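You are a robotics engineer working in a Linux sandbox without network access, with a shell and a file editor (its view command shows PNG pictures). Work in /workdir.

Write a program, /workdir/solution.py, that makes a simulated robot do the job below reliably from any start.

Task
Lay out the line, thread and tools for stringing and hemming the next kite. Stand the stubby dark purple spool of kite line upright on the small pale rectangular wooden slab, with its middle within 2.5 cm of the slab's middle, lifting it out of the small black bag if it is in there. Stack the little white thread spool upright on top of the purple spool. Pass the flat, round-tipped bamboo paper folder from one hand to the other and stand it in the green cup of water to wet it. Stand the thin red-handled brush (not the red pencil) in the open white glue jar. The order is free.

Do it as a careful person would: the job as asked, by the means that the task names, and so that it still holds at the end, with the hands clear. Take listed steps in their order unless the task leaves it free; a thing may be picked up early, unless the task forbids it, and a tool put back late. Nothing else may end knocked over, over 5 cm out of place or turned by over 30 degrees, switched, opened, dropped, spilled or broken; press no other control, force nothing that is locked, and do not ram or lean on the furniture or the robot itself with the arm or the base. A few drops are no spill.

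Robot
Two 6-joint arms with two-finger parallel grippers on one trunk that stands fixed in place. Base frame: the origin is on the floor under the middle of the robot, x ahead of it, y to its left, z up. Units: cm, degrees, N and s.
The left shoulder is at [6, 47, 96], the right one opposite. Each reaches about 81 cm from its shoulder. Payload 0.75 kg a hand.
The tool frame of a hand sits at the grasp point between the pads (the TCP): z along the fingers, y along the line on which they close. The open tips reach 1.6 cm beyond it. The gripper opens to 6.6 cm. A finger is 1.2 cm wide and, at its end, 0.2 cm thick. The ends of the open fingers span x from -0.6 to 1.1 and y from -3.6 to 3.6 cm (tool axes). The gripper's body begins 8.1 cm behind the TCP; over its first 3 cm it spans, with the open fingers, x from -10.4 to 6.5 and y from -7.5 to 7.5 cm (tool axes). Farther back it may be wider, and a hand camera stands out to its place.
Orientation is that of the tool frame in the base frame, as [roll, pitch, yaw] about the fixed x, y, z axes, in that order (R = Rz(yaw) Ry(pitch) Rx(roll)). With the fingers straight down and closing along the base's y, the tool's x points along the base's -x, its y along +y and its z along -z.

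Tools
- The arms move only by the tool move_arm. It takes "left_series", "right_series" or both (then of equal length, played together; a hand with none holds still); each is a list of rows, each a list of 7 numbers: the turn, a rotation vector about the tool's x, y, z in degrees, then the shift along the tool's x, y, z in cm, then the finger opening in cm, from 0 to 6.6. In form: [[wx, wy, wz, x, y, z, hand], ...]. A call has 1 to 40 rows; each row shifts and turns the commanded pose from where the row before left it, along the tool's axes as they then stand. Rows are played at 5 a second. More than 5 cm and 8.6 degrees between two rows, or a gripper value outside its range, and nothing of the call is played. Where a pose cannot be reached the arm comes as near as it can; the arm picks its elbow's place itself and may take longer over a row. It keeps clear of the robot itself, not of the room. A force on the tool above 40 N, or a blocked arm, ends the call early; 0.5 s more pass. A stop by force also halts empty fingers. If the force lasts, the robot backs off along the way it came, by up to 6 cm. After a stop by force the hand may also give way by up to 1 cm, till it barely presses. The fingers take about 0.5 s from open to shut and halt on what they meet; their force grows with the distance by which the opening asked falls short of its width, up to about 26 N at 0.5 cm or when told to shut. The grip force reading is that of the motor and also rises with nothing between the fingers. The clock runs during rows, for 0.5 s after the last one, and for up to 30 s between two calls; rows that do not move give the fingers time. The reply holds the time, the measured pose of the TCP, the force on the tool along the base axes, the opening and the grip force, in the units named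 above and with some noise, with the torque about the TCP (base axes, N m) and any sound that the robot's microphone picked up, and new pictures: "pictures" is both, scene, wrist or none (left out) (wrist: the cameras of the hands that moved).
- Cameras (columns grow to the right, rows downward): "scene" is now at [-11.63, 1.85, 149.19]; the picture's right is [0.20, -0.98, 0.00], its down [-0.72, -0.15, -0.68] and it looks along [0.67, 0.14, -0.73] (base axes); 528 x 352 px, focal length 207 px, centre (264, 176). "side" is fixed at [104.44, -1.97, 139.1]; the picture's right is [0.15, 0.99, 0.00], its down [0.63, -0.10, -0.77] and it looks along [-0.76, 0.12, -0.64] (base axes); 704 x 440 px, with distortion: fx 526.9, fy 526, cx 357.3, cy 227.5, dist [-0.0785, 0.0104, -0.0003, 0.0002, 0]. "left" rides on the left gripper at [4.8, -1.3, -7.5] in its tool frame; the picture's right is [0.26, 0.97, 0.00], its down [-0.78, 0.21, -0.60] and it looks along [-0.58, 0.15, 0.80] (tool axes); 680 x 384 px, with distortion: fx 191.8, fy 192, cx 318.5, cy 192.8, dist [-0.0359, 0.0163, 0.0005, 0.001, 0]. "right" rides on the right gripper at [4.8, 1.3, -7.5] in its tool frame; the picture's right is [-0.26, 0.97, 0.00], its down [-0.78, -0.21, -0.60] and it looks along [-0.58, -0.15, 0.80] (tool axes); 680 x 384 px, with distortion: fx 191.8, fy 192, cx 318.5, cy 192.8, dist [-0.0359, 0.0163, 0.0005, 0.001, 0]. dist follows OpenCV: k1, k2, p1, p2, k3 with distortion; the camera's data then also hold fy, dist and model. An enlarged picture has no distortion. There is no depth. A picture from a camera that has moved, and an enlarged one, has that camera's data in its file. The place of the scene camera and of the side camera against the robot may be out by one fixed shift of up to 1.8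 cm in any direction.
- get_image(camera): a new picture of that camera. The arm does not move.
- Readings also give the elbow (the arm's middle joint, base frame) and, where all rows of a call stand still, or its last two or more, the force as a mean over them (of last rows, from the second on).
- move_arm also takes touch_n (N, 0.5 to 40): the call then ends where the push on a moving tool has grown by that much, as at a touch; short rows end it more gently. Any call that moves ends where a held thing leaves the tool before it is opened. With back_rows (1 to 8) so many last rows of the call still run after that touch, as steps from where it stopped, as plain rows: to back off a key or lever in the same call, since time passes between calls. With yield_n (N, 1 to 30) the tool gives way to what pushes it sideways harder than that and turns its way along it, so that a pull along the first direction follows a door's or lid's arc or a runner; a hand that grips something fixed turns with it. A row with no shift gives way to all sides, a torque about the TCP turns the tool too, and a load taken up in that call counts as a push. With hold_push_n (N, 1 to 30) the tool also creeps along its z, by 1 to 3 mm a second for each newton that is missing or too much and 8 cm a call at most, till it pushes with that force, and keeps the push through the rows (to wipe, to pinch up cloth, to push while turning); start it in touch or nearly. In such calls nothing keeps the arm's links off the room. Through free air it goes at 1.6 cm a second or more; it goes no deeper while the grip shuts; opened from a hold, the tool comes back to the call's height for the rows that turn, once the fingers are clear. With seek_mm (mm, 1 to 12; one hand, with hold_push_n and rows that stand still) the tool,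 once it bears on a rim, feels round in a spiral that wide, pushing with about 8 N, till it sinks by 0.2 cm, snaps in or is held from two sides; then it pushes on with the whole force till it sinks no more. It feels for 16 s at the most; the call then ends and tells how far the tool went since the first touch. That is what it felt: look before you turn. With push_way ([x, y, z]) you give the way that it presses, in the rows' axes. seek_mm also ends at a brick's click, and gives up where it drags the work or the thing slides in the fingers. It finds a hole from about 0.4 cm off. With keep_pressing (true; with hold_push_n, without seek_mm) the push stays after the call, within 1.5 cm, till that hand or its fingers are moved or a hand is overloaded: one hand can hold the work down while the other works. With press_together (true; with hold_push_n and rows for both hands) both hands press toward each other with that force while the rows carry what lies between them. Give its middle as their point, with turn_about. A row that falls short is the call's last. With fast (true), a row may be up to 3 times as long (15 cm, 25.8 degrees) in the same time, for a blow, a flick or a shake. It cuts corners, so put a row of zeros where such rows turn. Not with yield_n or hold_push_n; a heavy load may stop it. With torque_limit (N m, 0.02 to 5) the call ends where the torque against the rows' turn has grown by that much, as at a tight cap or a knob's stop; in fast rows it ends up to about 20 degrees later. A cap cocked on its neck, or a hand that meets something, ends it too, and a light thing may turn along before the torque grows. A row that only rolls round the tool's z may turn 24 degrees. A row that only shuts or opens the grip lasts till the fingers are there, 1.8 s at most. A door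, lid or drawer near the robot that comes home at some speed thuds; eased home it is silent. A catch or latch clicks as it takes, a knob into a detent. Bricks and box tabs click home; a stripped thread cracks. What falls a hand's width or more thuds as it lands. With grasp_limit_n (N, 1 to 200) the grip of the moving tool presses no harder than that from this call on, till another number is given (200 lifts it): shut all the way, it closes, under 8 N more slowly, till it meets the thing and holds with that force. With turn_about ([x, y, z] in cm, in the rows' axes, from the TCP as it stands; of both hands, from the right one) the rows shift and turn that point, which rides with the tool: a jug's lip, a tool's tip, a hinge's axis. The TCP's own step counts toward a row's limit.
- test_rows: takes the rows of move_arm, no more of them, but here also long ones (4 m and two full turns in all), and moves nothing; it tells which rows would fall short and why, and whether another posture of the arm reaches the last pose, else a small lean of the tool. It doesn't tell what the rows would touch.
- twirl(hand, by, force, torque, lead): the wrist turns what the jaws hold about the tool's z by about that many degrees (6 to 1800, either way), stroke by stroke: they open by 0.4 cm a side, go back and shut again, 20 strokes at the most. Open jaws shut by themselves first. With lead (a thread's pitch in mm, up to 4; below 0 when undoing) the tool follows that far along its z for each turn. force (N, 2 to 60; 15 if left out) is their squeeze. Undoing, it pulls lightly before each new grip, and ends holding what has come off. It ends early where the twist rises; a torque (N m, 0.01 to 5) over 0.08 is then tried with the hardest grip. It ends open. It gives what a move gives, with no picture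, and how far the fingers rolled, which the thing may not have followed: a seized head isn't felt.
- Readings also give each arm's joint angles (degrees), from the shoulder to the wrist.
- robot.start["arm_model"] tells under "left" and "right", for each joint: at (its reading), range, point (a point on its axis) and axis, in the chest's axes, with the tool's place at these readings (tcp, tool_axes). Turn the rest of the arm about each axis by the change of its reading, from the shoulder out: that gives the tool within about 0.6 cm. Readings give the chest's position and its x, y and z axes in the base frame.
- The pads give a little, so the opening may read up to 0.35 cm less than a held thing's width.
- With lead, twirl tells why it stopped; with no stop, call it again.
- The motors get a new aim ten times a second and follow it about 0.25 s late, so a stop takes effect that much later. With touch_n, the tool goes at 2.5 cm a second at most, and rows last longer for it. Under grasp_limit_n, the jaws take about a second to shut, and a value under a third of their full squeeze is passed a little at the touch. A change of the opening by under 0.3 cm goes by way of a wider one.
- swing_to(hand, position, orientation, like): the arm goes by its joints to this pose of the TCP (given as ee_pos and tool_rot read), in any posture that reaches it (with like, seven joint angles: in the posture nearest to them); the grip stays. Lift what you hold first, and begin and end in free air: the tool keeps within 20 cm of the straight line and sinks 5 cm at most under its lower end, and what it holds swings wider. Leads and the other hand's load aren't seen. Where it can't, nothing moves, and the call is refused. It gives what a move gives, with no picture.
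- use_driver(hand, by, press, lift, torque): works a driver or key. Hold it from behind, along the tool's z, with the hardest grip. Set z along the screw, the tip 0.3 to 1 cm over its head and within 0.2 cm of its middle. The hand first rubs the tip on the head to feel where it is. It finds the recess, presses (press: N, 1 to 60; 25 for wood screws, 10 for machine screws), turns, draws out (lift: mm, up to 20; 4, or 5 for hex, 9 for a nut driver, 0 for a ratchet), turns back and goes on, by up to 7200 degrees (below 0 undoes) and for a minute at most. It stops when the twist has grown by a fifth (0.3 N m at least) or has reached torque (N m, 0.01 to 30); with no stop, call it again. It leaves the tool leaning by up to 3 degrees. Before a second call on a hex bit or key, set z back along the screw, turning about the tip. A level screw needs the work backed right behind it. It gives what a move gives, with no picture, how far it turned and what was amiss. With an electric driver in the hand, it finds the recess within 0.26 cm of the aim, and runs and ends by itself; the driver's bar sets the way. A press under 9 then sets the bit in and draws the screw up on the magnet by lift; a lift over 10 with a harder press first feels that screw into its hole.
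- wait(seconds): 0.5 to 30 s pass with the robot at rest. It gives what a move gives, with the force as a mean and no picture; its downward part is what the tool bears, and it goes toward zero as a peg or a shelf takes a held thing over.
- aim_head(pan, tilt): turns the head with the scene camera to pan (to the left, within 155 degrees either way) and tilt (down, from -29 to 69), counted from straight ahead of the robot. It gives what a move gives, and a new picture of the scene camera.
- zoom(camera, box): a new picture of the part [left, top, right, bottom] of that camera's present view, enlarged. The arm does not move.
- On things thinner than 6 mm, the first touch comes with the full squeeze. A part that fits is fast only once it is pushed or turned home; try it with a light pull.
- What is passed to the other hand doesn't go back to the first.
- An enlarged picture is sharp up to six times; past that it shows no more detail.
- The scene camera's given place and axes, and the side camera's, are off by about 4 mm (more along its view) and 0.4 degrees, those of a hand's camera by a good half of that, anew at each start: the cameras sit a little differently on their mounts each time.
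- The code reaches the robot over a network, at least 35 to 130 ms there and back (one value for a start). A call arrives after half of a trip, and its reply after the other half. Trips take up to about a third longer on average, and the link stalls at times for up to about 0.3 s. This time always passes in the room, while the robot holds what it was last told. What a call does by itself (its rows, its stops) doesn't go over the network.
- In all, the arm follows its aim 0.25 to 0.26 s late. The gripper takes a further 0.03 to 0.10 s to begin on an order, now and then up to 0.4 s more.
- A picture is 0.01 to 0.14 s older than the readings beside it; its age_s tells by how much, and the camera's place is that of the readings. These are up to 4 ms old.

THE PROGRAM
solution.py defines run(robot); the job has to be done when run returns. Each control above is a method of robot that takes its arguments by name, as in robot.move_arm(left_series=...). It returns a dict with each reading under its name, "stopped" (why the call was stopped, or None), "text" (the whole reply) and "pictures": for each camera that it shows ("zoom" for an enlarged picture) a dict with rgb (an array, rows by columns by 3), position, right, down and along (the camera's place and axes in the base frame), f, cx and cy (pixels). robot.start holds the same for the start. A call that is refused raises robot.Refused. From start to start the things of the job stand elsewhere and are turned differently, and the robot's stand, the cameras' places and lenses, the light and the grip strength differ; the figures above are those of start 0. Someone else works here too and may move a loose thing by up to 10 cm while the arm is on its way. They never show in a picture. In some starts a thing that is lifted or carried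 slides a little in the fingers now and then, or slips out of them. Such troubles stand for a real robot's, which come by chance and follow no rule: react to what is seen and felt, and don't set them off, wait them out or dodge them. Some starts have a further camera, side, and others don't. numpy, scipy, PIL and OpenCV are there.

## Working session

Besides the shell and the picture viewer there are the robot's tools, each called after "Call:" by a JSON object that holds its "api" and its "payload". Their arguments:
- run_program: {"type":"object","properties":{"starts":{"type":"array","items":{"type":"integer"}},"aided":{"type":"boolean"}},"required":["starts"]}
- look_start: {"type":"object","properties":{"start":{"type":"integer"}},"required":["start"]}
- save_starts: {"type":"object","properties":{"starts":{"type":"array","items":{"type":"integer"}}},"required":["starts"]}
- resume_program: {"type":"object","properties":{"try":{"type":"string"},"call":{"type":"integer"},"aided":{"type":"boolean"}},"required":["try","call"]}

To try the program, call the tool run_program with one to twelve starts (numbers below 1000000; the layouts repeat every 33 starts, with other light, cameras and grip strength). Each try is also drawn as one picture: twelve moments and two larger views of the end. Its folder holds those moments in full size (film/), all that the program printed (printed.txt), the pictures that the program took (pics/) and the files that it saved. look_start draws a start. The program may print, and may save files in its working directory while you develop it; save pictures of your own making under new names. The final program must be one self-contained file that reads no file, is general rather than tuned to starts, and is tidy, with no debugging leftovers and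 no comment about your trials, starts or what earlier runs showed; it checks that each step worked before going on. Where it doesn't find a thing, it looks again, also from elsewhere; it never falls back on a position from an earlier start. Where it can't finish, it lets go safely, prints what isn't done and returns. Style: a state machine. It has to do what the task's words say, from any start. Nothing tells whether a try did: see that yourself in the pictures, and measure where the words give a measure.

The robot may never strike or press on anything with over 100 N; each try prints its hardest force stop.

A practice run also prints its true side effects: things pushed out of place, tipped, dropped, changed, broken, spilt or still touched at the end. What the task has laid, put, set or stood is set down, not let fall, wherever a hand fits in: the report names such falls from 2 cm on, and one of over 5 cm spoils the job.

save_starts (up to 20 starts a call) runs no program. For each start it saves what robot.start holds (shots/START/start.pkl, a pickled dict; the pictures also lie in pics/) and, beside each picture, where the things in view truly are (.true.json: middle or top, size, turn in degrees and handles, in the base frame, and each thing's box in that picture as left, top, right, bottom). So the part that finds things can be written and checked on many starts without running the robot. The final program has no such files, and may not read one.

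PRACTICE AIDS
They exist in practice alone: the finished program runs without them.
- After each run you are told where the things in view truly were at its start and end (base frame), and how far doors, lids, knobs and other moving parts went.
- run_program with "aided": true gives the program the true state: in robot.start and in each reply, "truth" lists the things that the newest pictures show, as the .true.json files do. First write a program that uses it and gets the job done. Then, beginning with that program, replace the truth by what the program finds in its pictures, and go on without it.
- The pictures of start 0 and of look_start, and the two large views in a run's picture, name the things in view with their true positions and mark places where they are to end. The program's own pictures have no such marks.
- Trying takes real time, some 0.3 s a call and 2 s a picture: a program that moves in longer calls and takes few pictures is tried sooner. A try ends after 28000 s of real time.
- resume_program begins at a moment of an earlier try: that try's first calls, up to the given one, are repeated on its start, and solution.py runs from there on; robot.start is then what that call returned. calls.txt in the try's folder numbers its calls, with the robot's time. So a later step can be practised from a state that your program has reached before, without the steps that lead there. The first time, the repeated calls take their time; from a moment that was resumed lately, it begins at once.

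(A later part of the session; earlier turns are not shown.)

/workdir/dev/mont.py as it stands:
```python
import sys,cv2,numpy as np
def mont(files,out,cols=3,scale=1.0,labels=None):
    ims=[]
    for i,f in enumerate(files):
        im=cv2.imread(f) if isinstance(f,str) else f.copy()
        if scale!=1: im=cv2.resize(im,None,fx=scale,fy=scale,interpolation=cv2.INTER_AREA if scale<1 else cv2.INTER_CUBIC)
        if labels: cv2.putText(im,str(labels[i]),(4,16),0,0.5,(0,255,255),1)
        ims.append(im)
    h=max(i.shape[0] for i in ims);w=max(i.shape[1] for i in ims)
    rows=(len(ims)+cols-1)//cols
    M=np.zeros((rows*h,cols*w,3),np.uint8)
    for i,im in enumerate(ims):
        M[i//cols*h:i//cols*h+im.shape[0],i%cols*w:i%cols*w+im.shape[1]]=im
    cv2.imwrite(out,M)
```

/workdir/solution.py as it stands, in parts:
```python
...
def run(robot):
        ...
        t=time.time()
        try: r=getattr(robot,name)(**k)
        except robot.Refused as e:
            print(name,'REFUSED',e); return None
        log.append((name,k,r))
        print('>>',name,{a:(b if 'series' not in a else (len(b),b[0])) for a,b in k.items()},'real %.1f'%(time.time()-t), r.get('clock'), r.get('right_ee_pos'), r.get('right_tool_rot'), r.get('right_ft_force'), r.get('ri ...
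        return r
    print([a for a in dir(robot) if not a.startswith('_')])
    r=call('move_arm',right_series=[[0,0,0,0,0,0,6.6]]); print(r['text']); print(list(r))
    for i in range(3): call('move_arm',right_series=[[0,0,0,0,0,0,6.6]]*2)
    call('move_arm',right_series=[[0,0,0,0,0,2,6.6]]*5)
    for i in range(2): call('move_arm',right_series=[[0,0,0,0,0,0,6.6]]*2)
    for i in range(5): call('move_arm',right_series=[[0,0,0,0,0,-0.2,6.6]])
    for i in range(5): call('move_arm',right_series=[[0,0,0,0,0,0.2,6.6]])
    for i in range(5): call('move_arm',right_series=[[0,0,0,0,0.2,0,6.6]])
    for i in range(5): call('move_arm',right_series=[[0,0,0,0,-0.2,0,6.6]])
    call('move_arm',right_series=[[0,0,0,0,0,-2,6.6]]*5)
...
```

```bash
cd /workdir/runs/003_start0; cut -c1-330 printed.txt | grep -v -E "^(left_|chest)" | head -100 | sed 's/right_series//'
```

```text
['Refused', 'start']
>> move_arm {'': (1, [0, 0, 0, 0, 0, 0, 6.6])} real 0.8 0.8 [31.5, -16.42, 106.98] [-179.3, -0.3, 180.0] [-0.7, -1.4, -1.3] 6.6 0.0 None []
clock: 0.8
right_ee_pos: [31.5, -16.42, 106.98]
right_tool_rot: [-179.3, -0.3, 180.0]
right_ft_force: [-0.7, -1.4, -1.3]
right_mean force: [-0.7, -1.31, -0.69]
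right_wrist_torque: [0.07, 0.05, 0.07]
right_gripper_width: 6.6
right_gripper_force: 0.0
right_joint angles: [50.3, 8.1, 0.0, 77.9, -0.2, 94.7, 50.2]
right_elbow: [12.5, -39.19, 124.92]
right joints allow a turn about the tool's z of: [120.0, -220.0]
head pan, tilt: [11.5, 47.2]
['stopped', 'text', 'clock', 'left_ee_pos', 'left_tool_rot', 'left_ft_force', 'left_mean force', 'left_wrist_torque', 'left_gripper_width', 'left_gripper_force', 'left_joint angles', 'left_elbow', 'right_ee_pos', 'right_tool_rot', 'right_ft_force', 'right_mean force', 'right_wrist_torque', 'right_gripper_width', 'right_gripper_f
>> move_arm {'': (2, [0, 0, 0, 0, 0, 0, 6.6])} real 0.9 2.0 [31.5, -16.42, 106.98] [-179.3, -0.3, 180.0] [-0.3, -1.5, -1.4] 6.6 0.1 None []
>> move_arm {'': (2, [0, 0, 0, 0, 0, 0, 6.6])} real 0.8 3.1 [31.5, -16.41, 106.98] [-179.3, -0.2, 180.0] [-1.2, -1.5, -0.5] 6.6 0.0 None []
>> move_arm {'': (2, [0, 0, 0, 0, 0, 0, 6.6])} real 0.8 4.1 [31.5, -16.41, 106.98] [-179.3, -0.2, 180.0] [-0.8, -2.0, -1.2] 6.6 0.2 None []
>> move_arm {'': (5, [0, 0, 0, 0, 0, 2, 6.6])} real 1.4 5.7 [31.44, -16.41, 97.79] [179.9, 0.4, -179.9] [1.5, 1.6, 6.7] 6.6 0.1 None []
>> move_arm {'': (2, [0, 0, 0, 0, 0, 0, 6.6])} real 1.3 6.7 [31.44, -16.4, 97.71] [179.9, 0.4, -179.9] [1.6, 1.5, 7.0] 6.6 0.1 None []
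>> move_arm {'': (2, [0, 0, 0, 0, 0, 0, 6.6])} real 0.8 7.7 [31.43, -16.41, 97.67] [179.9, 0.4, -179.9] [0.8, 1.1, 6.2] 6.6 0.0 None []
>> move_arm {'': (1, [0, 0, 0, 0, 0, -0.2, 6.6])} real 0.7 8.5 [31.41, -16.42, 97.65] [-180.0, 0.3, -179.9] [-1.6, 0.6, 2.8] 6.6 0.2 None []
>> move_arm {'': (1, [0, 0, 0, 0, 0, -0.2, 6.6])} real 1.0 9.3 [31.35, -16.5, 97.63] [-179.8, 0.1, -179.9] [-6.1, -8.2, -2.7] 6.6 0.1 None []
>> move_arm {'': (1, [0, 0, 0, 0, 0, -0.2, 6.6])} real 1.0 10.2 [31.28, -16.59, 97.64] [-179.5, -0.1, -179.9] [-7.2, -8.5, -5.0] 6.6 0.1 None []
>> move_arm {'': (1, [0, 0, 0, 0, 0, -0.2, 6.6])} real 1.1 11.0 [31.29, -16.59, 97.75] [-179.4, -0.2, -179.9] [-9.6, -11.1, -5.8] 6.6 0.0 None []
>> move_arm {'': (1, [0, 0, 0, 0, 0, -0.2, 6.6])} real 1.3 11.8 [31.25, -16.65, 97.85] [-179.3, -0.3, 180.0] [-8.6, -9.8, -6.4] 6.6 0.1 None []
>> move_arm {'': (1, [0, 0, 0, 0, 0, 0.2, 6.6])} real 0.7 12.6 [31.26, -16.64, 97.87] [-179.3, -0.3, 180.0] [-6.5, -6.8, -2.7] 6.6 0.0 None []
>> move_arm {'': (1, [0, 0, 0, 0, 0, 0.2, 6.6])} real 0.7 13.4 [31.3, -16.6, 97.87] [-179.4, -0.2, 180.0] [-4.1, -4.0, 0.6] 6.6 0.0 None []
>> move_arm {'': (1, [0, 0, 0, 0, 0, 0.2, 6.6])} real 0.7 14.2 [31.38, -16.48, 97.87] [-179.7, 0.0, -180.0] [0.4, 1.4, 4.6] 6.6 0.0 None []
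>> move_arm {'': (1, [0, 0, 0, 0, 0, 0.2, 6.6])} real 0.7 15.1 [31.44, -16.41, 97.81] [180.0, 0.3, 180.0] [3.3, 4.1, 7.2] 6.6 0.0 None []
>> move_arm {'': (1, [0, 0, 0, 0, 0, 0.2, 6.6])} real 0.9 15.9 [31.45, -16.4, 97.64] [180.0, 0.3, 180.0] [1.8, 3.8, 7.7] 6.6 0.0 None []
>> move_arm {'': (1, [0, 0, 0, 0, 0.2, 0, 6.6])} real 1.2 16.9 [31.45, -16.44, 97.49] [-179.9, 0.2, 180.0] [-4.8, -5.3, 0.8] 6.6 0.1 None []
>> move_arm {'': (1, [0, 0, 0, 0, 0.2, 0, 6.6])} real 1.4 17.7 [31.39, -16.32, 97.29] [-179.7, 0.0, -180.0] [-6.1, -9.2, -0.6] 6.6 0.0 None []
>> move_arm {'': (1, [0, 0, 0, 0, 0.2, 0, 6.6])} real 0.8 18.5 [31.35, -16.22, 97.19] [-179.6, -0.1, 180.0] [-9.3, -13.1, -4.8] 6.6 0.0 None []
>> move_arm {'': (1, [0, 0, 0, 0, 0.2, 0, 6.6])} real 0.8 19.3 [31.4, -15.94, 97.17] [-179.7, 0.0, -180.0] [-10.0, -13.8, -4.8] 6.6 0.0 None []
>> move_arm {'': (1, [0, 0, 0, 0, 0.2, 0, 6.6])} real 0.9 20.2 [31.4, -15.76, 97.16] [-179.7, 0.0, -180.0] [-10.4, -14.2, -5.4] 6.6 0.0 None []
>> move_arm {'': (1, [0, 0, 0, 0, -0.2, 0, 6.6])} real 0.9 21.0 [31.41, -15.74, 97.17] [-179.7, 0.0, -180.0] [-4.8, -6.4, -1.6] 6.6 0.0 None []
>> move_arm {'': (1, [0, 0, 0, 0, -0.2, 0, 6.6])} real 0.7 21.8 [31.41, -15.74, 97.17] [-179.7, 0.0, -180.0] [-2.1, -0.7, 0.0] 6.6 0.1 None []
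>> move_arm {'': (1, [0, 0, 0, 0, -0.2, 0, 6.6])} real 0.9 22.6 [31.41, -15.8, 97.13] [-179.6, 0.0, -179.9] [5.6, 8.9, 3.6] 6.6 0.0 None []
>> move_arm {'': (1, [0, 0, 0, 0, -0.2, 0, 6.6])} real 1.2 23.4 [31.37, -16.05, 96.93] [-179.3, -0.3, -179.9] [6.4, 9.1, 4.7] 6.6 0.0 None []
>> move_arm {'': (1, [0, 0, 0, 0, -0.2, 0, 6.6])} real 0.7 24.2 [31.39, -16.27, 96.74] [-179.1, -0.5, -179.9] [8.8, 11.9, 3.4] 6.6 0.0 None []
>> move_arm {'': (5, [0, 0, 0, 0, 0, -2, 6.6])} real 1.4 25.9 [31.5, -16.29, 105.69] [-178.1, -1.3, -180.0] [-1.4, 0.7, -9.1] 6.6 0.1 None []
>> test_rows {'': (2, [0, 0, 0, -20, 0, 20, 6.6])} real 0.3 None None None None None None None []
{'stopped': None, 'text': 'right hand would fall short: row 2 (row 2: joint 2 at its end (1 is at the shoulder); short by 14.4 cm and 0.0 degrees; no clear posture reaches the last pose from here)', 'right hand would fall short': 'row 2 (row 2: joint 2 at its end (1 is at the shoulder); short by 14.4 cm and 0.0 degrees; no clear
>> swing_to {'hand': 'right', 'position': [30, -50, 100], 'orientation': [180, 0, 180]} real 1.5 27.9 [30.08, -49.96, 99.51] [180.0, -1.4, 180.0] [14.0, -1.1, 5.2] 6.6 0.1 None []
clock: 27.9
right_ee_pos: [30.08, -49.96, 99.51]
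right_tool_rot: [180.0, -1.4, 180.0]
right_ft_force: [14.0, -1.1, 5.2]
right_wrist_torque: [0.02, 0.37, 0.0]
right_gripper_width: 6.6
right_gripper_force: 0.1
right_joint angles: [-6.8, -19.6, 0.0, 122.7, -0.2, 78.4, -6.8]
right_elbow: [1.59, -46.51, 126.28]
head pan, tilt: [11.5, 47.2]
>> swing_to {'hand': 'left', 'position': [30, 55, 100], 'orientation': [180, 0, 180]} real 2.4 30.1 [30.02, -49.96, 99.47] [180.0, -1.5, 179.9] [13.2, -0.6, 3.2] 6.6 0.1 None []
clock: 30.1
right_ee_pos: [30.02, -49.96, 99.47]
right_tool_rot: [180.0, -1.5, 179.9]
right_ft_force: [13.2, -0.6, 3.2]
right_wrist_torque: [-0.01, 0.37, -0.04]
right_gripper_width: 6.6
right_gripper_force: 0.1
right_joint angles: [-6.9, -19.7, 0.0, 122.8, -0.2, 78.4, -6.9]
right_elbow: [1.48, -46.51, 126.3]
head pan, tilt: [11.5, 47.2]
>> aim_head {'pan': 0, 'tilt': 54} real 1.8 31.3 [30.0, -49.96, 99.46] [180.0, -1.5, 179.9] [11.7, -0.3, 3.3] 6.6 0.0 None ['scene']
clock: 31.3
right_ee_pos: [30.0, -49.96, 99.46]
right_tool_rot: [180.0, -1.5, 179.9]
right_ft_force: [11.7, -0.3, 3.3]
right_wrist_torque: [-0.01, 0.34, -0.04]
right_gripper_width: 6.6
right_gripper_force: 0.0
right_joint angles: [-6.9, -19.7, 0.0, 122.9, -0.2, 78.3, -6.9]
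right_elbow: [1.48, -46.51, 126.3]
head pan, tilt: [0.1, 54.0]
{'position': array([-1.2260e+01,  1.0000e-02,  1.4813e+02]), 'right': array([ 0.0012, -1.    ,  0.    ]), 'down': array([-0.8093, -0.001 , -0.5874]), 'along': array([ 5.874e-01,  7.000e-04, -8.093e-01]), 'f': 206.9, 'cx': 264.0, 'cy': 176.0, 'age_s': 0.038}
>> zoom {'camera': 'scene', 'box': [150, 100, 378, 252]} real 4.2 None None None None None None None ['zoom']
2.32 times; it has an f, cx and cy of its own
{'position': array([-1.2260e+01,  1.0000e-02,  1.4813e+02]), 'right': array([ 0.0011, -1.    ,  0.    ]), 'down': array([-0.8094, -0.0009, -0.5873]), 'along': array([ 5.873e-01,  7.000e-04, -8.094e-01]), 'f': 479.2, 'cx': 264.0, 'cy': 176.0, 'age_s': 0.048, 'rgb': (352, 528, 3)}
>> zoom {'camera': 'scene', 'box': [250, 130, 338, 188]} real 0.6 None None None None None None None ['zoom']
{'position': array([-1.2260e+01,  1.0000e-02,  1.4813e+02]), 'right': array([ 0.0011, -1.    ,  0.    ]), 'down': array([-0.8094, -0.0009, -0.5873]), 'along': array([ 5.873e-01,  6.000e-04, -8.094e-01]), 'f': 1241.5, 'cx': 84.0, 'cy': 278.0, 'age_s': 0.024, 'rgb': (352, 528, 3)}
>> zoom {'camera': 'scene', 'box': [180, 120, 268, 208]} real 0.6 None None None None None None None ['zoom']
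{'position': array([-1.2260e+01,  1.0000e-02,  1.4813e+02]), 'right': array([ 0.0011, -1.    ,  0.    ]), 'down': array([-0.8094, -0.0009, -0.5873]), 'along': array([ 5.873e-01,  6.000e-04, -8.094e-01]), 'f': 827.6, 'cx': 424.0, 'cy': 224.0, 'age_s': 0.034, 'rgb': (352, 528, 3)}
>> swing_to {'hand': 'right', 'position': [50, -20, 88], 'orientation': [180, 0, 180]} real 2.1 33.6 [49.55, -20.43, 87.28] [-179.2, -1.2, 179.9] [-18.8, -11.6, -0.7] 6.6 0.1 None []
>> get_image {'camera': 'right'} real 1.7 None None None None None None None ['right']
taken
>> zoom {'camera': 'right', 'box': [200, 60, 440, 300]} real 2.4 None None None None None None None ['zoom']
{'position': array([ 45.06, -19.01,  94.91]), 'right': array([ 0.2576,  0.9661, -0.0183]), 'down': array([ 0.7867, -0.1987,  0.5845]), 'along': array([ 0.5612, -0.165 , -0.8111]), 'f': 301.8, 'cx': 338.0, 'cy': 213.3, 'age_s': 0.037, 'rgb': (385, 680, 3)}
>> zoom {'camera': 'right', 'box': [0, 0, 680, 384]} real 1.1 None None None None None None None ['zoom']
{'position': array([ 45.07, -19.  ,  94.91]), 'right': array([ 0.2576,  0.9661, -0.0182]), 'down': array([ 0.7866, -0.1987,  0.5846]), 'along': array([ 0.5613, -0.1649, -0.8111]), 'f': 188.8, 'cx': 325.9, 'cy': 193.5, 'age_s': 0.033, 'rgb': (385, 680, 3)}
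>> move_arm {'': (1, [0, 0, 0, 0, 0, 0, 3.0]), 'pictures': 'wrist'} real 1.7 35.0 [49.7, -20.29, 87.34] [-179.4, -1.0, 179.8] [-19.5, -12.5, -2.4] 2.99 0.1 None ['right']
>> move_arm {'': (1, [0, 0, 0, 0, 0, 0, 0]), 'pictures': 'both'} real 2.5 36.0 [49.71, -20.28, 87.35] [-179.4, -1.0, 179.8] [-10.1, -7.6, 0.4] 0.0 20.3 None ['scene', 'right']
>> move_arm {'': (1, [0, 0, 0, 0, 0, 0, 6.6])} real 1.4 37.7 [49.73, -20.26, 87.34] [-179.4, -0.9, 179.8] [9.7, 5.5, 1.7] 6.6 0.0 None []
```

```bash
cd /workdir/dev; python3 -c "
from mont import *
p='/workdir/runs/003_start0/pics/'
n=['037_scene','038_zoom','039_zoom','040_zoom','042_right','043_zoom','045_right','046_right']
mont([p+a+'.png' for a in n],'/tmp/a.jpg',2,1.2,n)"
```

```text
(no output)
```

View /tmp/a.jpg

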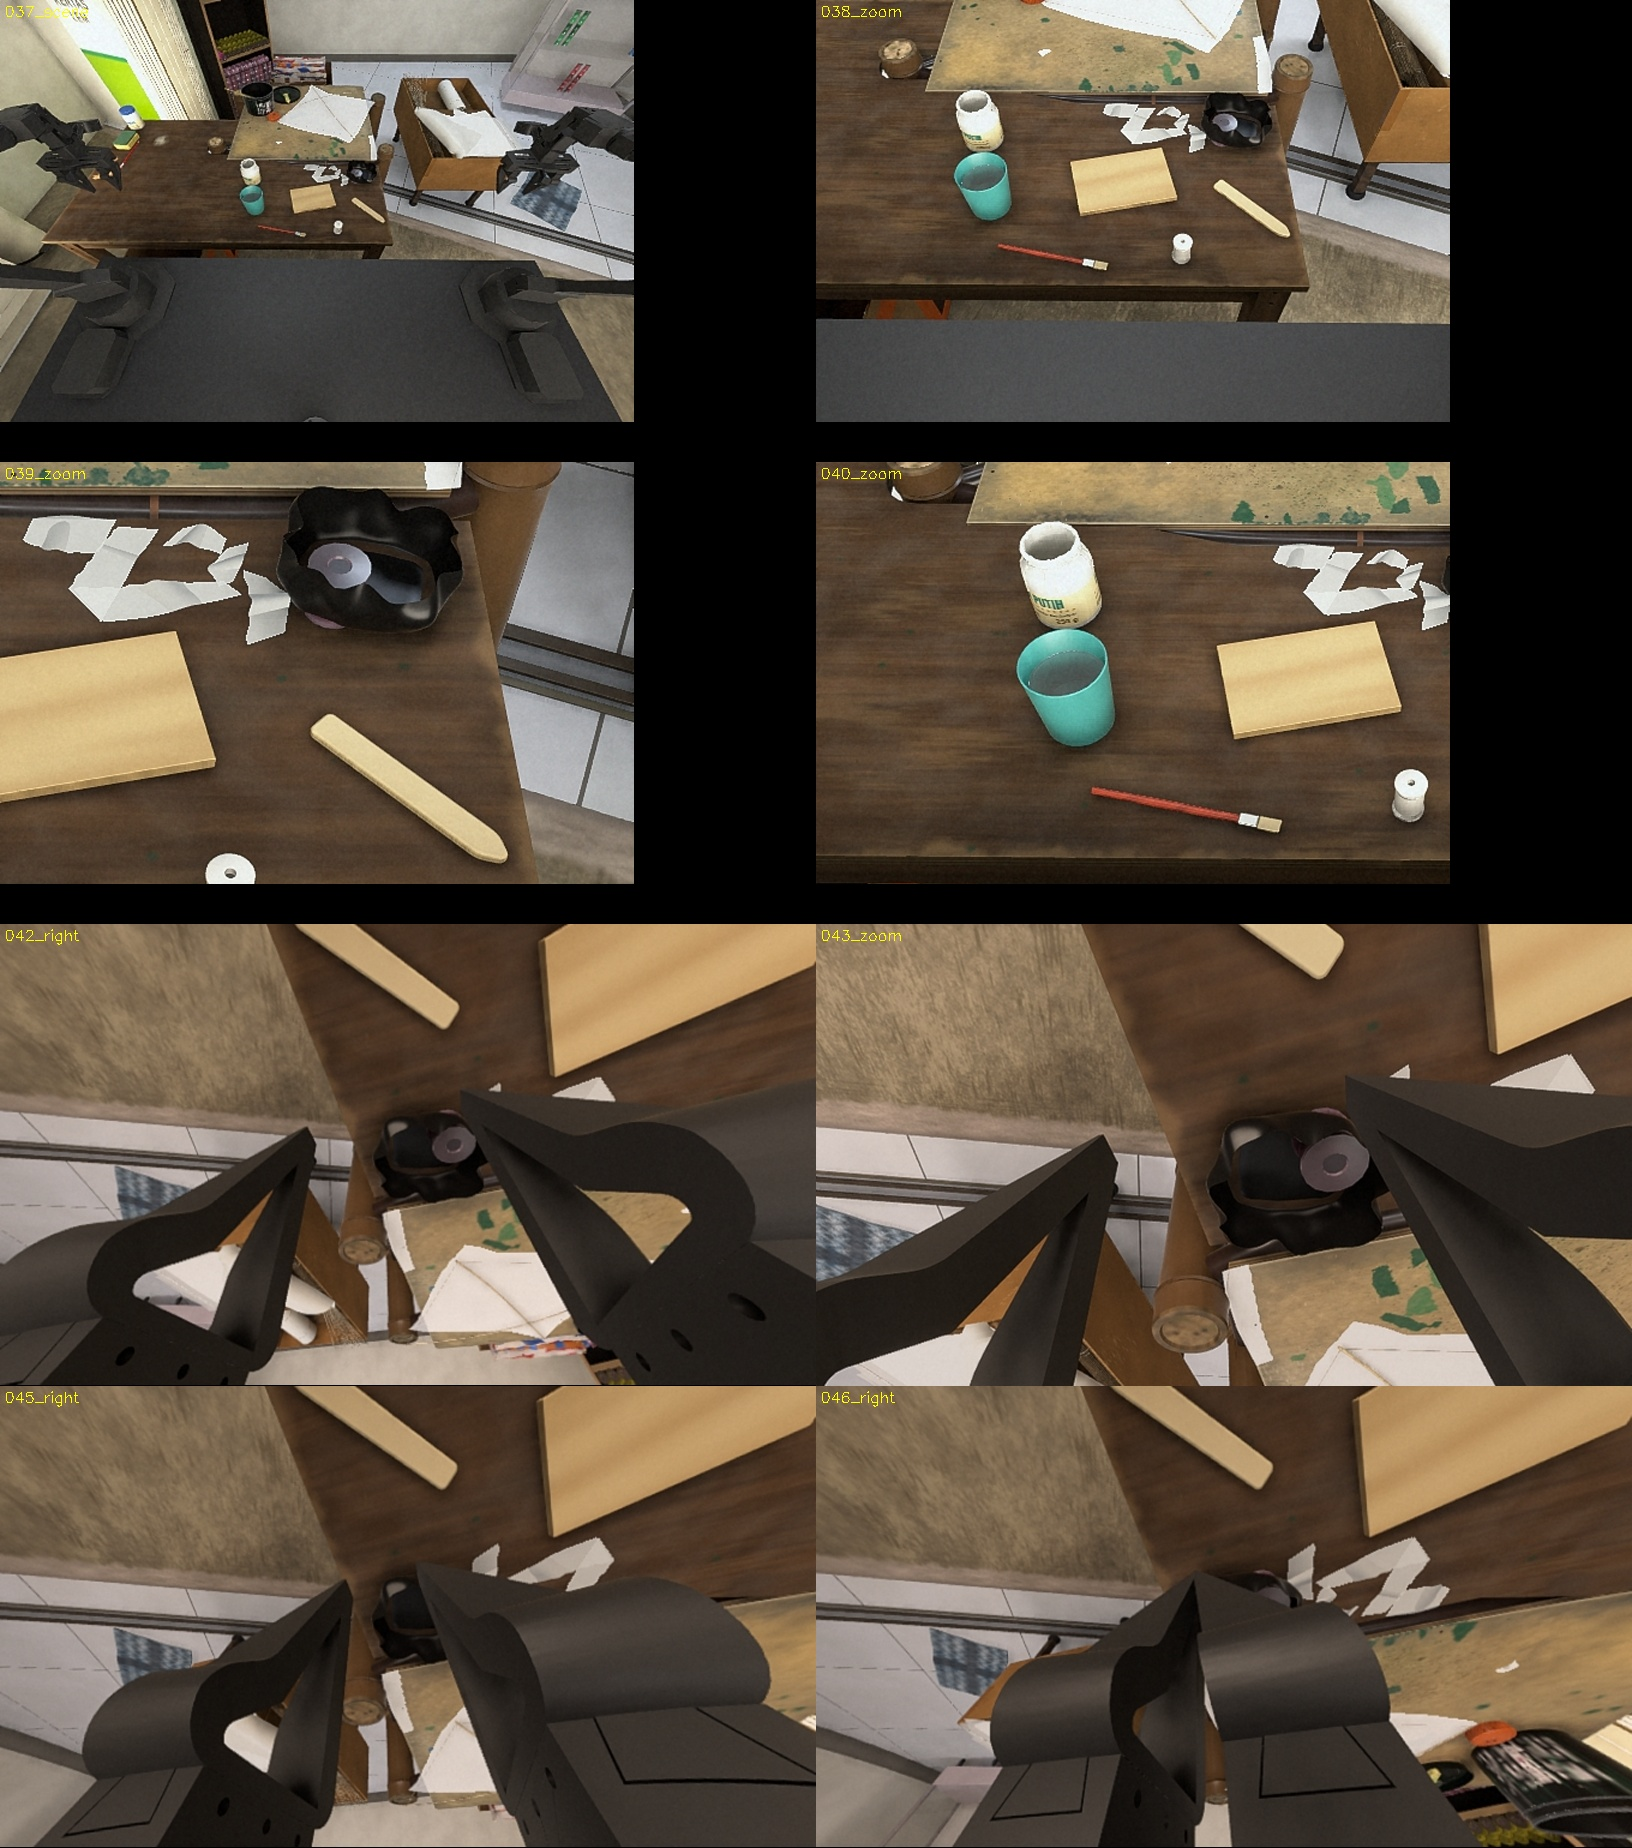

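```bash
cd /workdir/dev; cat > kin.py <<'E'
import numpy as np, cv2
from scipy.spatial.transform import Rotation as Rot
def rot(v):
    return cv2.Rodrigues(np.asarray(v,float))[0]
def rotvec(R):
    return Rot.from_matrix(R).as_rotvec()
def pose(R,p):
    T=np.eye(4);T[:3,:3]=R;T[:3,3]=p;return T
def inv(T):
    return pose(T[:3,:3].T,-T[:3,:3].T@T[:3,3])
def read_pose(r,s):
    return pose(Rot.from_euler('xyz',r[s+'_tool_rot'],degrees=True).as_matrix(),r[s+'_ee_pos'])
class Chain:
    def __init__(s,start,side):
        m=start['arm_model'][side];k=[0,1,3,4,5,6]
        C=np.array(start['chest axes']).T;c=np.array(start['chest position'])
        s.at=np.radians(m['at'])[k];s.lim=np.radians(m['range'])[k]
        s.pt=np.array(m['point'])[k]@C.T+c;s.ax=np.array(m['axis'])[k]@C.T
        s.ax/=np.linalg.norm(s.ax,axis=1)[:,None]
        u,_,v=np.linalg.svd(C@np.array(m['tool_axes']).T)
        s.T0=pose(u@v,C@np.array(m['tcp'])+c)
    def fk(s,q,jac=False):
        R=np.eye(3);t=np.zeros(3);A=[];P=[]
        for a,p,d in zip(s.ax,s.pt,q-s.at):
            A.append(R@a);P.append(R@p+t)
            Q=rot(a*d);t=t+R@(p-Q@p);R=R@Q
        T=pose(R,t)@s.T0
        if not jac:return T
        A=np.array(A);P=np.array(P)
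        return T,np.vstack([np.cross(A,T[:3,3]-P).T,A.T]),P
    def ik(s,T,q):
        q=np.array(q,float);W=np.array([1,1,1,20,20,20.])
        for i in range(60):
            F,J,_=s.fk(q,True)
            e=np.r_[T[:3,3]-F[:3,3],rotvec(T[:3,:3]@F[:3,:3].T)]*W
            if np.abs(e).max()<1e-3:return q
            J=J*W[:,None]
            d=np.linalg.solve(J.T@J+0.05*np.eye(6),J.T@e)
            q+=d*min(1,0.4/np.abs(d).max())
        return None
def joints(r,s): return np.radians(r[s+'_joint angles'])[[0,1,3,4,5,6]]
E
python3 -c "
from kin import *
import pickle
np.set_printoptions(precision=2,suppress=True,linewidth=200)
st=pickle.load(open('../shots/0/start.pkl','rb'));log=pickle.load(open('../runs/003_start0/log.pkl','rb'))
c=Chain(st,'right');cmd=read_pose(st,'right')
for n,k,r in log:
    if 'clock' not in r: continue
    if n=='move_arm':
        for row in k['right_series']: cmd=cmd@pose(rot(np.radians(row[:3])),row[3:6])
    if n=='swing_to' and k['hand']=='right': cmd=pose(Rot.from_euler('xyz',k['orientation'],degrees=True).as_matrix(),k['position'])
    q=joints(r,'right');T,J,_=c.fk(q,True);M=read_pose(r,'right')
    qc=c.ik(cmd,q);qm=c.ik(M,q)
    tau=J.T@np.r_[np.array(r['right_ft_force'])/100,r['right_wrist_torque']]
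    print(T[:3,3]-M[:3,3],np.degrees(qc-qm),tau)
print(log[-2][2].get('truth'))
"
```

```text
[ 0.01 -0.02  0.03] [-0.01 -0.03  0.04  0.14 -0.02  0.  ] [-0.07  0.33  0.64  0.02  0.28 -0.07]
[ 0.01 -0.02  0.03] [-0.01 -0.03  0.04  0.14 -0.02  0.  ] [-0.29  0.38  0.63 -0.07  0.24 -0.  ]
[ 0.01 -0.03  0.03] [-0.06 -0.    0.    0.22  0.05 -0.04] [ 0.06 -0.05  0.45  0.09  0.34 -0.08]
[ 0.01 -0.03  0.03] [-0.06 -0.    0.    0.22  0.05 -0.04] [-0.22  0.23  0.7  -0.01  0.39 -0.05]
[0.02 0.02 0.03] [-0.12  0.85  0.43  0.17 -0.23 -0.06] [-0.04 -2.27 -2.19 -0.06 -0.09 -0.01]
[ 0.   -0.01  0.  ] [-0.13  0.8   0.34  0.17 -0.09 -0.07] [-0.07 -2.39 -2.27 -0.08 -0.08 -0.04]
[0.01 0.   0.04] [-0.13  0.81  0.25  0.17 -0.01 -0.07] [ 0.03 -2.07 -1.8  -0.02  0.1  -0.  ]
[0.03 0.01 0.06] [-0.13  0.66  0.03  0.16  0.22 -0.07] [ 0.63 -1.16 -0.71  0.28  0.07  0.01]
[ 0.   -0.02  0.08] [-0.11  0.56 -0.28  0.13  0.34 -0.05] [-0.21  0.51  3.15 -0.1   1.65 -0.01]
[ 0.   -0.01  0.07] [-0.13  0.46 -0.51  0.17  0.32 -0.07] [ 0.04  1.45  4.12 -0.04  1.88  0.  ]
[-0.01 -0.01 -0.  ] [-0.11  0.32 -0.5   0.16  0.3  -0.05] [0.09 1.66 5.25 0.08 2.53 0.03]
[ 0.    0.01 -0.  ] [-0.09  0.33 -0.7   0.14  0.36 -0.12] [0.14 1.91 4.97 0.09 2.2  0.  ]
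[-0.01  0.   -0.02] [-0.09  0.39 -0.36  0.14 -0.05 -0.12] [0.26 0.96 3.37 0.12 1.93 0.  ]
[-0.03 -0.01 -0.02] [-0.09  0.46 -0.06  0.16 -0.27 -0.12] [0.21 0.03 1.73 0.06 1.51 0.03]
[ 0.04 -0.07 -0.02] [-0.09  0.52  0.26  0.12 -0.29 -0.12] [ 0.24 -1.39 -1.28  0.09  0.15 -0.01]
[ 0.06 -0.03  0.04] [-0.11  0.68  0.31  0.16 -0.08 -0.15] [ 0.03 -2.41 -3.16 -0.02 -0.7   0.01]
[ 0.05 -0.05  0.  ] [-0.11  0.67  0.39  0.16 -0.15 -0.15] [ 0.43 -2.58 -2.94  0.16 -0.4  -0.01]
[ 0.05 -0.01  0.02] [ 0.12  0.85 -0.15  0.15  0.07  0.08] [ 0.16 -0.28  1.85  0.06  1.57 -0.04]
[ 0.01 -0.03  0.01] [ 0.14  0.76 -0.43  0.12  0.15  0.1 ] [-0.45  0.27  3.35 -0.23  2.36 -0.01]
[ 0.03 -0.05  0.02] [ 0.19  0.81 -0.7   0.11  0.23  0.16] [-0.39  1.61  5.66 -0.24  3.08 -0.07]
[ 0.02 -0.05  0.01] [ 0.16  0.73 -0.62  0.13  0.38  0.13] [-0.38  1.39  5.71 -0.17  3.06 -0.02]
[ 0.01 -0.02  0.03] [ 0.18  0.75 -0.67  0.13  0.4   0.14] [-0.32  1.58  5.97 -0.17  3.12 -0.04]
[ 0.03 -0.01  0.07] [-0.01  0.43 -0.2   0.13  0.26 -0.04] [-0.1   0.34  2.44 -0.03  1.39 -0.03]
[ 0.01 -0.03  0.  ] [-0.19  0.14  0.19  0.12  0.15 -0.22] [ 0.45 -0.39  0.14  0.23  0.    0.03]
[-0.02 -0.01 -0.01] [-0.34 -0.12  0.47  0.19  0.06 -0.29] [ 0.49 -1.42 -3.99  0.23 -2.17  0.02]
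[0.   0.   0.06] [-0.32 -0.37  0.41  0.14 -0.06 -0.26] [ 0.32 -1.5  -4.13  0.16 -1.93  0.01]
[ 0.05 -0.03  0.05] [-0.27 -0.63  0.4   0.12 -0.06 -0.2 ] [ 0.28 -0.88 -4.7   0.16 -2.58  0.04]
[ 0.02 -0.03  0.01] [-0.12 -1.2  -0.87  0.13  0.5  -0.1 ] [ 0.58  3.27  2.4   0.28 -0.33  0.03]
[ 0.   -0.    0.01] [-0.25 -1.32  0.13  0.17 -0.2  -0.29] [ 0.15 -0.4  -4.88  0.08 -2.4   0.  ]
[ 0.01 -0.04  0.04] [-0.24 -1.29  0.02  0.18 -0.23 -0.38] [ 0.21  0.05 -4.08  0.15 -2.25  0.04]
[ 0.01 -0.04 -0.  ] [-0.24 -1.25 -0.03  0.18 -0.21 -0.38] [ 0.24 -0.06 -3.73  0.17 -1.97  0.04]
[0.05 0.   0.06] [ 0.13 -0.24 -1.02  0.06 -0.18  0.02] [-0.06  2.71  7.02  0.02  4.84 -0.  ]
[ 0.05 -0.05  0.02] [ 0.11 -0.42 -0.57 -0.01 -0.18 -0.08] [-0.3   2.92  7.04 -0.    4.3   0.04]
[ 0.04 -0.06  0.01] [ 0.1  -0.44 -0.51 -0.01 -0.21 -0.09] [-0.65  0.99  3.62 -0.1   2.62  0.02]
[ 0.05 -0.06  0.02] [ 0.07 -0.44 -0.53  0.04 -0.11 -0.13] [-0.21 -1.43 -3.29 -0.13 -1.81  0.03]
[{'name': 'line spool', 'centre': [58.4, -15.4, 73.8], 'size': [4.2, 4.2, 4.0], 'yaw': -19.0, 'tilt': 0, 'foot_top_z': [71.8, 75.8]}, {'name': 'dye sample board', 'centre': [48.3, 2.1, 72.2], 'size': [11.0, 16.0, 0.9], 'yaw': 12.0, 'tilt': 0, 'foot_top_z': [71.8, 72.7]}, {'name': 'thread spool', 'centre': [33.9, -7.1, 73.9], 'size': [2.8, 2.8, 4.3], 'yaw': 176.0, 'tilt': 0, 'foot_top_z': [71.8, 76.1]}, {'name': 'bamboo paper folder', 'centre': [42.7, -18.9, 72.1], 'size': [14.9, 2.2, 0.7], 'yaw': -135.0, 'tilt': 0, 'foot_top_z': [71.8, 72.5]}, {'name': 'rinse cup', 'centre': [43.4, 23.3, 76.1], 'size': [7.8, 7.6, 8.5], 'yaw': 117.0, 'tilt': 0, 'foot_top_z': [71.8, 80.3]}, {'name': 'glue brush', 'centre': [33.6, 12.5, 72.1], 'size': [17.3, 1.3, 0.7], 'yaw': -102.0, 'tilt': 0, 'foot_top_z': [71.8, 72.5]}, {'name': 'glue jar', 'centre': [57.7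, 26.7, 76.4], 'size': [6.8, 6.7, 9.2], 'yaw': 142.0, 'tilt': 0, 'foot_top_z': [71.8, 81.0]}, {'name': 'small open bag', 'centre': [60.5, -17.8, 73.4], 'corners': [[64.9, -13.2, 75.5], [57.8, -12.5, 74.0], [55.2, -21.6, 73.7], [63.4, -23.8, 74.9]], 'top_z': 76.8}, {'name': 'paper offcut', 'centre': [58.5, -10.8, 72.0], 'corners': [[61.1, -11.0, 71.8], [61.8, -9.5, 71.8], [54.9, -9.4, 71.8], [56.0, -12.0, 71.8]], 'top_z': 72.4, 'own_corners': [[54.9, -9.4, 71.8], [56.0, -12.0, 71.8], [59.4, -12.3, 72.1], [61.8, -9.5, 71.8]], 'lies_open': 1.0}, {'name': 'paper offcut', 'centre': [62.3, -8.5, 72.0], 'corners': [[64.5, -10.0, 71.8], [61.7, -7.0, 72.1], [60.2, -7.7, 71.9], [64.5, -10.0, 71.8]], 'top_z': 72.3, 'own_corners': [[60.2, -7.7, 71.9], [60.7, -8.7, 71.9], [64.5, -10.0, 71.8], [63.1, -7.8, 71.8]], 'lies_open': 1.0}, {'name': 'paper offcut', 'centre': [59.0, -3.7, 72.0], 'corners': [[60.7, -8.0, 71.8], [59.9, 2.4, 71.8], [56.8, 0.2, 71.8], [59.5, -9.2, 71.8]], 'top_z': 72.5, 'own_corners': [[56.8, 0.2, 71.8], [57.8, -5.0, 72.2], [60.7, -8.0, 71.8], [59.9, 2.4, 71.8]], 'lies_open': 1.0}, {'name': 'paper offcut', 'centre': [64.7, -6.4, 72.0], 'corners': [[65.9, -5.3, 71.8], [64.2, -3.9, 71.8], [63.3, -8.0, 71.8], [64.8, -8.4, 71.8]], 'top_z': 72.3, 'own_corners': [[64.2, -3.9, 71.8], [63.3, -8.0, 71.8], [65.8, -7.3, 72.0], [65.9, -5.3, 71.8]], 'lies_open': 1.0}, {'name': 'paper offcut', 'centre': [62.2, -0.3, 71.9], 'corners': [[66.0, -0.8, 71.8], [60.0, 2.7, 71.8], [56.9, 0.4, 71.8], [65.8, -3.6, 71.8]], 'top_z': 72.1, 'own_corners': [[60.0, 2.7, 71.8], [56.9, 0.4, 71.8], [65.8, -3.6, 71.8], [65.5, -0.3, 71.8]], 'lies_open': 1.0}, {'name': 'paper offcut', 'centre': [65.2, 3.0, 71.9], 'corners': [[66.7, -0.5, 71.8], [66.8, 5.4, 71.8], [64.7, 6.0, 71.8], [63.5, 0.6, 71.9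]], 'top_z': 72.3, 'own_corners': [[63.2, 4.3, 72.3], [63.5, 0.6, 71.9], [66.7, -0.5, 71.8], [66.8, 5.4, 71.8]], 'lies_open': 1.0}, {'name': 'paper strip', 'centre': [78.3, -25.0, 72.0], 'corners': [[86.3, -24.0, 72.0], [69.8, -23.2, 72.0], [70.1, -25.7, 72.0], [87.0, -26.1, 72.0]], 'top_z': 72.0, 'own_corners': [[69.8, -23.2, 72.0], [70.1, -25.7, 72.0], [87.0, -26.1, 72.0], [86.3, -24.0, 72.0]], 'lies_open': 1.0}]
```

```bash
cd /workdir; cp dev/kin.py solution.py; cat >> solution.py <<'E'
import pickle,time
def hand_rot(heading,tilt,side_tilt=0):
    # heading: direction opposite to the tool's x; tilt: fingers point toward the heading
    return rot([0,0,np.radians(heading)])@rot([np.radians(side_tilt),0,0])@rot([0,-np.radians(tilt),0])@np.diag([-1.,1,-1])
def run(robot):
    log=[];st=robot.start
    def call(name,**k):
        try: r=getattr(robot,name)(**k)
        except robot.Refused as e:
            print(name,'REFUSED',e); return None
        log.append((name,k,r,{s:cmd[s].copy() for s in cmd}))
        if r.get('stopped'): print(name,r['stopped'])
        return r
    ch={s:Chain(st,s) for s in('left','right')};cmd={s:read_pose(st,s) for s in ch};qc={s:joints(st,s) for s in ch}
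    def go(s,T,w=6.6,pic=None):
        q=ch[s].ik(T,qc[s])
        if q is None or (q<ch[s].lim[:,0]).any() or (q>ch[s].lim[:,1]).any(): print('unreach',s,T[:3,3]);return
        for n in range(2,41):
            P=[cmd[s]]+[ch[s].fk(qc[s]+(q-qc[s])*u) for u in np.arange(1,n+1)/n]
            D=[inv(a)@b for a,b in zip(P,P[1:])]
            rows=[[*map(float,np.degrees(rotvec(d[:3,:3]))),*map(float,d[:3,3]),w] for d in D]
            if max(np.linalg.norm(r[:3]) for r in rows)<8 and max(np.linalg.norm(r[3:6]) for r in rows)<4:break
        cmd[s]=P[-1];qc[s]=q
        k={s+'_series':rows+[[0,0,0,0,0,0,w]]}
        if pic:k['pictures']=pic
        return call('move_arm',**k)
    go('right',pose(hand_rot(0,0),[30,-50,102]));go('left',pose(hand_rot(0,0),[30,58,102]))
    r=call('aim_head',pan=0,tilt=54);c=r['pictures']['scene']
    def zoom(p,f=1250):
        d=np.array(p)-c['position'];u=c['cx']+c['f']*d@c['right']/(d@c['along']);v=c['cy']+c['f']*d@c['down']/(d@c['along'])
        k=c['f']/f
        call('zoom',camera='scene',box=[float(x) for x in(u-264*k,v-176*k,u+264*k,v+176*k)])
    zoom([42,0,72],480)
    for x in(29,54):
        for y in(-25,2,29): zoom([x,y,72])
    for s,sg in(('right',-1),('left',1)):
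        for x,y,z,h,t,b in[(38,15,100,0,0,0),(38,12,90,0,0,0),(35,8,86,40,0,0),(36,8,86,90,0,0),(36,10,86,-50,0,0),(45,5,88,45,20,0),(50,10,88,30,-15,0),(40,8,92,45,-30,0),(40,5,92,45,40,0),(42,12,92,120,0,0),(42,10,92,45,0,30),(42,10,92,45,0,-30),(30,15,90,0,0,0),(38,12,90,0,0,0)]:
            go(s,pose(hand_rot(-sg*h,t,b),[x,sg*y,z]),pic='wrist')
        for w in (4.2,2.2,0.7,0,6.6): call('move_arm',**{s+'_series':[[0,0,0,0,0,0,w]],'pictures':'wrist'})
        go(s,pose(hand_rot(0,0),[30,sg*55,102]))
    pickle.dump((st,log),open('log.pkl','wb'))
E
```

```text
(no output)
```

Call:
{"api": "run_program", "payload": {"starts": [0,7,12,14], "aided": true}}

```text
start 0: the program ran to its end; ended at 91 s after 46 calls; force stops 0; side effects: none; picture: runs/004_start0/film.png
truly, at the start (base frame, cm): line spool middle [58.4, -15.4, 73.8], turned -19.0 degrees; dye sample board middle [48.3, 2.1, 72.2], turned 12.0 degrees; thread spool middle [33.9, -7.1, 73.9], turned 176.0 degrees; bamboo paper folder middle [42.7, -18.9, 72.1], turned -135.0 degrees; rinse cup middle [43.4, 23.3, 76.1], turned 117.0 degrees; glue brush middle [33.6, 12.5, 72.1], turned -102.0 degrees; glue jar middle [57.7, 26.7, 76.4], turned 142.0 degrees; paper offcut middle [58.5, -10.8, 72.0], its own corners [[54.9, -9.4, 71.8], [56.0, -12.0, 71.8], [59.4, -12.3, 72.1], [61.8, -9.5, 71.8]], 100% lying open; small open bag middle [60.5, -17.8, 73.4]
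truly, at the end (base frame, cm): line spool middle [58.4, -15.4, 73.8], turned -19.0 degrees; dye sample board middle [48.3, 2.1, 72.2], turned 12.0 degrees; thread spool middle [33.9, -7.1, 73.9], turned 176.0 degrees; bamboo paper folder middle [42.7, -18.9, 72.1], turned -135.0 degrees; rinse cup middle [43.4, 23.3, 76.1], turned 117.0 degrees; glue brush middle [33.6, 12.5, 72.1], turned -102.0 degrees; glue jar middle [57.7, 26.7, 76.4], turned 142.0 degrees
unreach right [ 50. -10.  88.]
unreach right [40. -8. 92.]
unreach left [50. 10. 88.]
unreach left [40.  8. 92.]

start 7: the program ran to its end; ended at 90 s after 46 calls; force stops 0; side effects: none; picture: runs/004_start7/film.png
truly, at the start (base frame, cm): line spool middle [67.5, -16.2, 73.9], turned 174.0 degrees; dye sample board middle [52.0, -3.4, 72.2], turned -135.0 degrees; thread spool middle [37.2, -10.6, 73.9], turned 56.0 degrees; bamboo paper folder middle [39.9, -26.8, 72.1], turned 162.0 degrees; rinse cup middle [48.5, 33.4, 76.1], turned 165.0 degrees; glue brush middle [49.1, 9.1, 72.1], turned -178.0 degrees; glue jar middle [67.0, 20.5, 76.4], turned 75.0 degrees
truly, at the end (base frame, cm): line spool middle [67.5, -16.2, 73.9], turned 174.0 degrees; dye sample board middle [52.0, -3.4, 72.2], turned -135.0 degrees; thread spool middle [37.2, -10.6, 73.9], turned 56.0 degrees; bamboo paper folder middle [39.9, -26.8, 72.1], turned 162.0 degrees; rinse cup middle [48.5, 33.4, 76.1], turned 165.0 degrees; glue brush middle [49.1, 9.1, 72.1], turned -178.0 degrees; glue jar middle [67.0, 20.5, 76.4], turned 75.0 degrees
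unreach right [ 50. -10.  88.]
unreach right [40. -8. 92.]
unreach left [50. 10. 88.]
unreach left [40.  8. 92.]

start 12: the program ran to its end; ended at 89 s after 46 calls; force stops 0; side effects: none; picture: runs/004_start12/film.png
truly, at the start (base frame, cm): line spool middle [41.2, -11.0, 74.7], turned 32.0 degrees; dye sample board middle [44.6, -9.5, 72.2], turned -12.0 degrees; thread spool middle [30.7, -8.4, 73.9], turned 66.0 degrees; bamboo paper folder middle [35.3, -27.3, 72.1], turned -30.0 degrees; rinse cup middle [36.2, 16.4, 76.1], turned 12.0 degrees; glue brush middle [31.3, 4.8, 72.1], turned 174.0 degrees; glue jar middle [52.7, 23.1, 76.4], turned 54.0 degrees; small open bag middle [45.4, -18.6, 74.3]; paper offcut middle [54.0, -13.7, 72.0], its own corners [[51.8, -9.8, 71.8], [52.8, -15.0, 72.2], [55.7, -18.0, 71.8], [54.9, -7.6, 71.8]], 100% lying open; paper offcut middle [57.2, -10.3, 71.9], its own corners [[55.0, -7.3, 71.8], [51.9, -9.6, 71.8], [60.8, -13.6, 71.8], [60.5, -10.3, 71.8]], 100% lying open; paper offcut middle [60.2, -7.0, 71.9], its own corners [[58.2, -5.7, 72.3], [58.5, -9.4, 71.9], [61.7, -10.5, 71.8], [61.8, -4.6, 71.8]], 100% lying open; paper offcut middle [53.4, -20.5, 71.9], its own corners [[49.6, -19.5, 71.8], [51.0, -21.9, 71.8], [54.4, -22.0, 72.0], [56.6, -19.0, 71.8]], 100% lying open; paper offcut middle [57.3, -18.5, 72.0], its own corners [[55.2, -17.7, 71.9], [55.6, -18.7, 71.9], [59.5, -19.9, 71.8], [58.1, -17.8, 71.8]], 100% lying open
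truly, at the end (base frame, cm): line spool middle [41.2, -11.0, 74.7], turned 32.0 degrees; dye sample board middle [44.6, -9.5, 72.2], turned -12.0 degrees; thread spool middle [30.7, -8.4, 73.9], turned 66.0 degrees; bamboo paper folder middle [35.3, -27.3, 72.1], turned -30.0 degrees; rinse cup middle [36.2, 16.4, 76.1], turned 12.0 degrees; glue brush middle [31.3, 4.8, 72.1], turned 174.0 degrees; glue jar middle [52.7, 23.1, 76.4], turned 54.0 degrees; clothes peg middle [54.5, 79.0, 72.3], turned -70.0 degrees
unreach right [ 50. -10.  88.]
unreach right [40. -8. 92.]
unreach left [50. 10. 88.]
unreach left [40.  8. 92.]

start 14: the program ran to its end; ended at 93 s after 46 calls; force stops 0; side effects: none; picture: runs/004_start14/film.png
truly, at the start (base frame, cm): line spool middle [49.7, -12.4, 73.9], turned 98.0 degrees; dye sample board middle [46.0, -2.0, 72.2], turned 0.0 degrees; thread spool middle [32.6, 5.9, 73.9], turned -96.0 degrees; bamboo paper folder middle [36.2, -11.9, 72.1], turned -103.0 degrees; rinse cup middle [39.7, 29.3, 76.1], turned -43.0 degrees; glue brush middle [40.6, 17.4, 72.1], turned -17.0 degrees; glue jar middle [58.5, 10.8, 76.4], turned 82.0 degrees; paper offcut middle [59.0, -3.7, 72.0], its own corners [[56.8, 0.2, 71.8], [57.8, -5.0, 72.2], [60.7, -8.0, 71.8], [59.9, 2.4, 71.8]], 100% lying open; paper offcut middle [62.2, -0.3, 71.9], its own corners [[60.0, 2.7, 71.8], [56.9, 0.4, 71.8], [65.8, -3.6, 71.8], [65.5, -0.3, 71.8]], 100% lying open; paper offcut middle [65.2, 3.0, 71.9], its own corners [[63.2, 4.3, 72.3], [63.5, 0.6, 71.9], [66.7, -0.5, 71.8], [66.8, 5.4, 71.8]], 100% lying open; paper offcut middle [58.5, -10.8, 72.0], its own corners [[54.9, -9.4, 71.8], [56.0, -12.0, 71.8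], [59.4, -12.3, 72.1], [61.8, -9.5, 71.8]], 100% lying open
truly, at the end (base frame, cm): line spool middle [49.7, -12.4, 73.9], turned 98.0 degrees; dye sample board middle [46.0, -2.0, 72.2], turned 0.0 degrees; thread spool middle [32.6, 5.9, 73.9], turned -96.0 degrees; bamboo paper folder middle [36.2, -11.9, 72.1], turned -103.0 degrees; rinse cup middle [39.7, 29.3, 76.1], turned -43.0 degrees; glue brush middle [40.6, 17.4, 72.1], turned -17.0 degrees; glue jar middle [58.5, 10.8, 76.4], turned 82.0 degrees
unreach right [ 50. -10.  88.]
unreach right [40. -8. 92.]
unreach left [50. 10. 88.]
unreach left [40.  8. 92.]
```

```bash
cd /workdir; ls runs
```

```text
003_start0
004_start0
004_start12
004_start14
004_start7
```

```bash
cd /workdir/dev; python3 -c "
from mont import *
import glob
f=sorted(glob.glob('/workdir/runs/004_start*/pics/*zoom.png'))
mont([f[i] for i in (11,13,8,15,16,18,25,26,27,23,24,20)],'/tmp/a.jpg',3,1.25)
f=sorted(glob.glob('/workdir/runs/004_start7/pics/*t.png'))
mont(f[2:14:2]+f[19:31:2],'/tmp/b.jpg',3,0.95)
"
```

```text
(no output)
```

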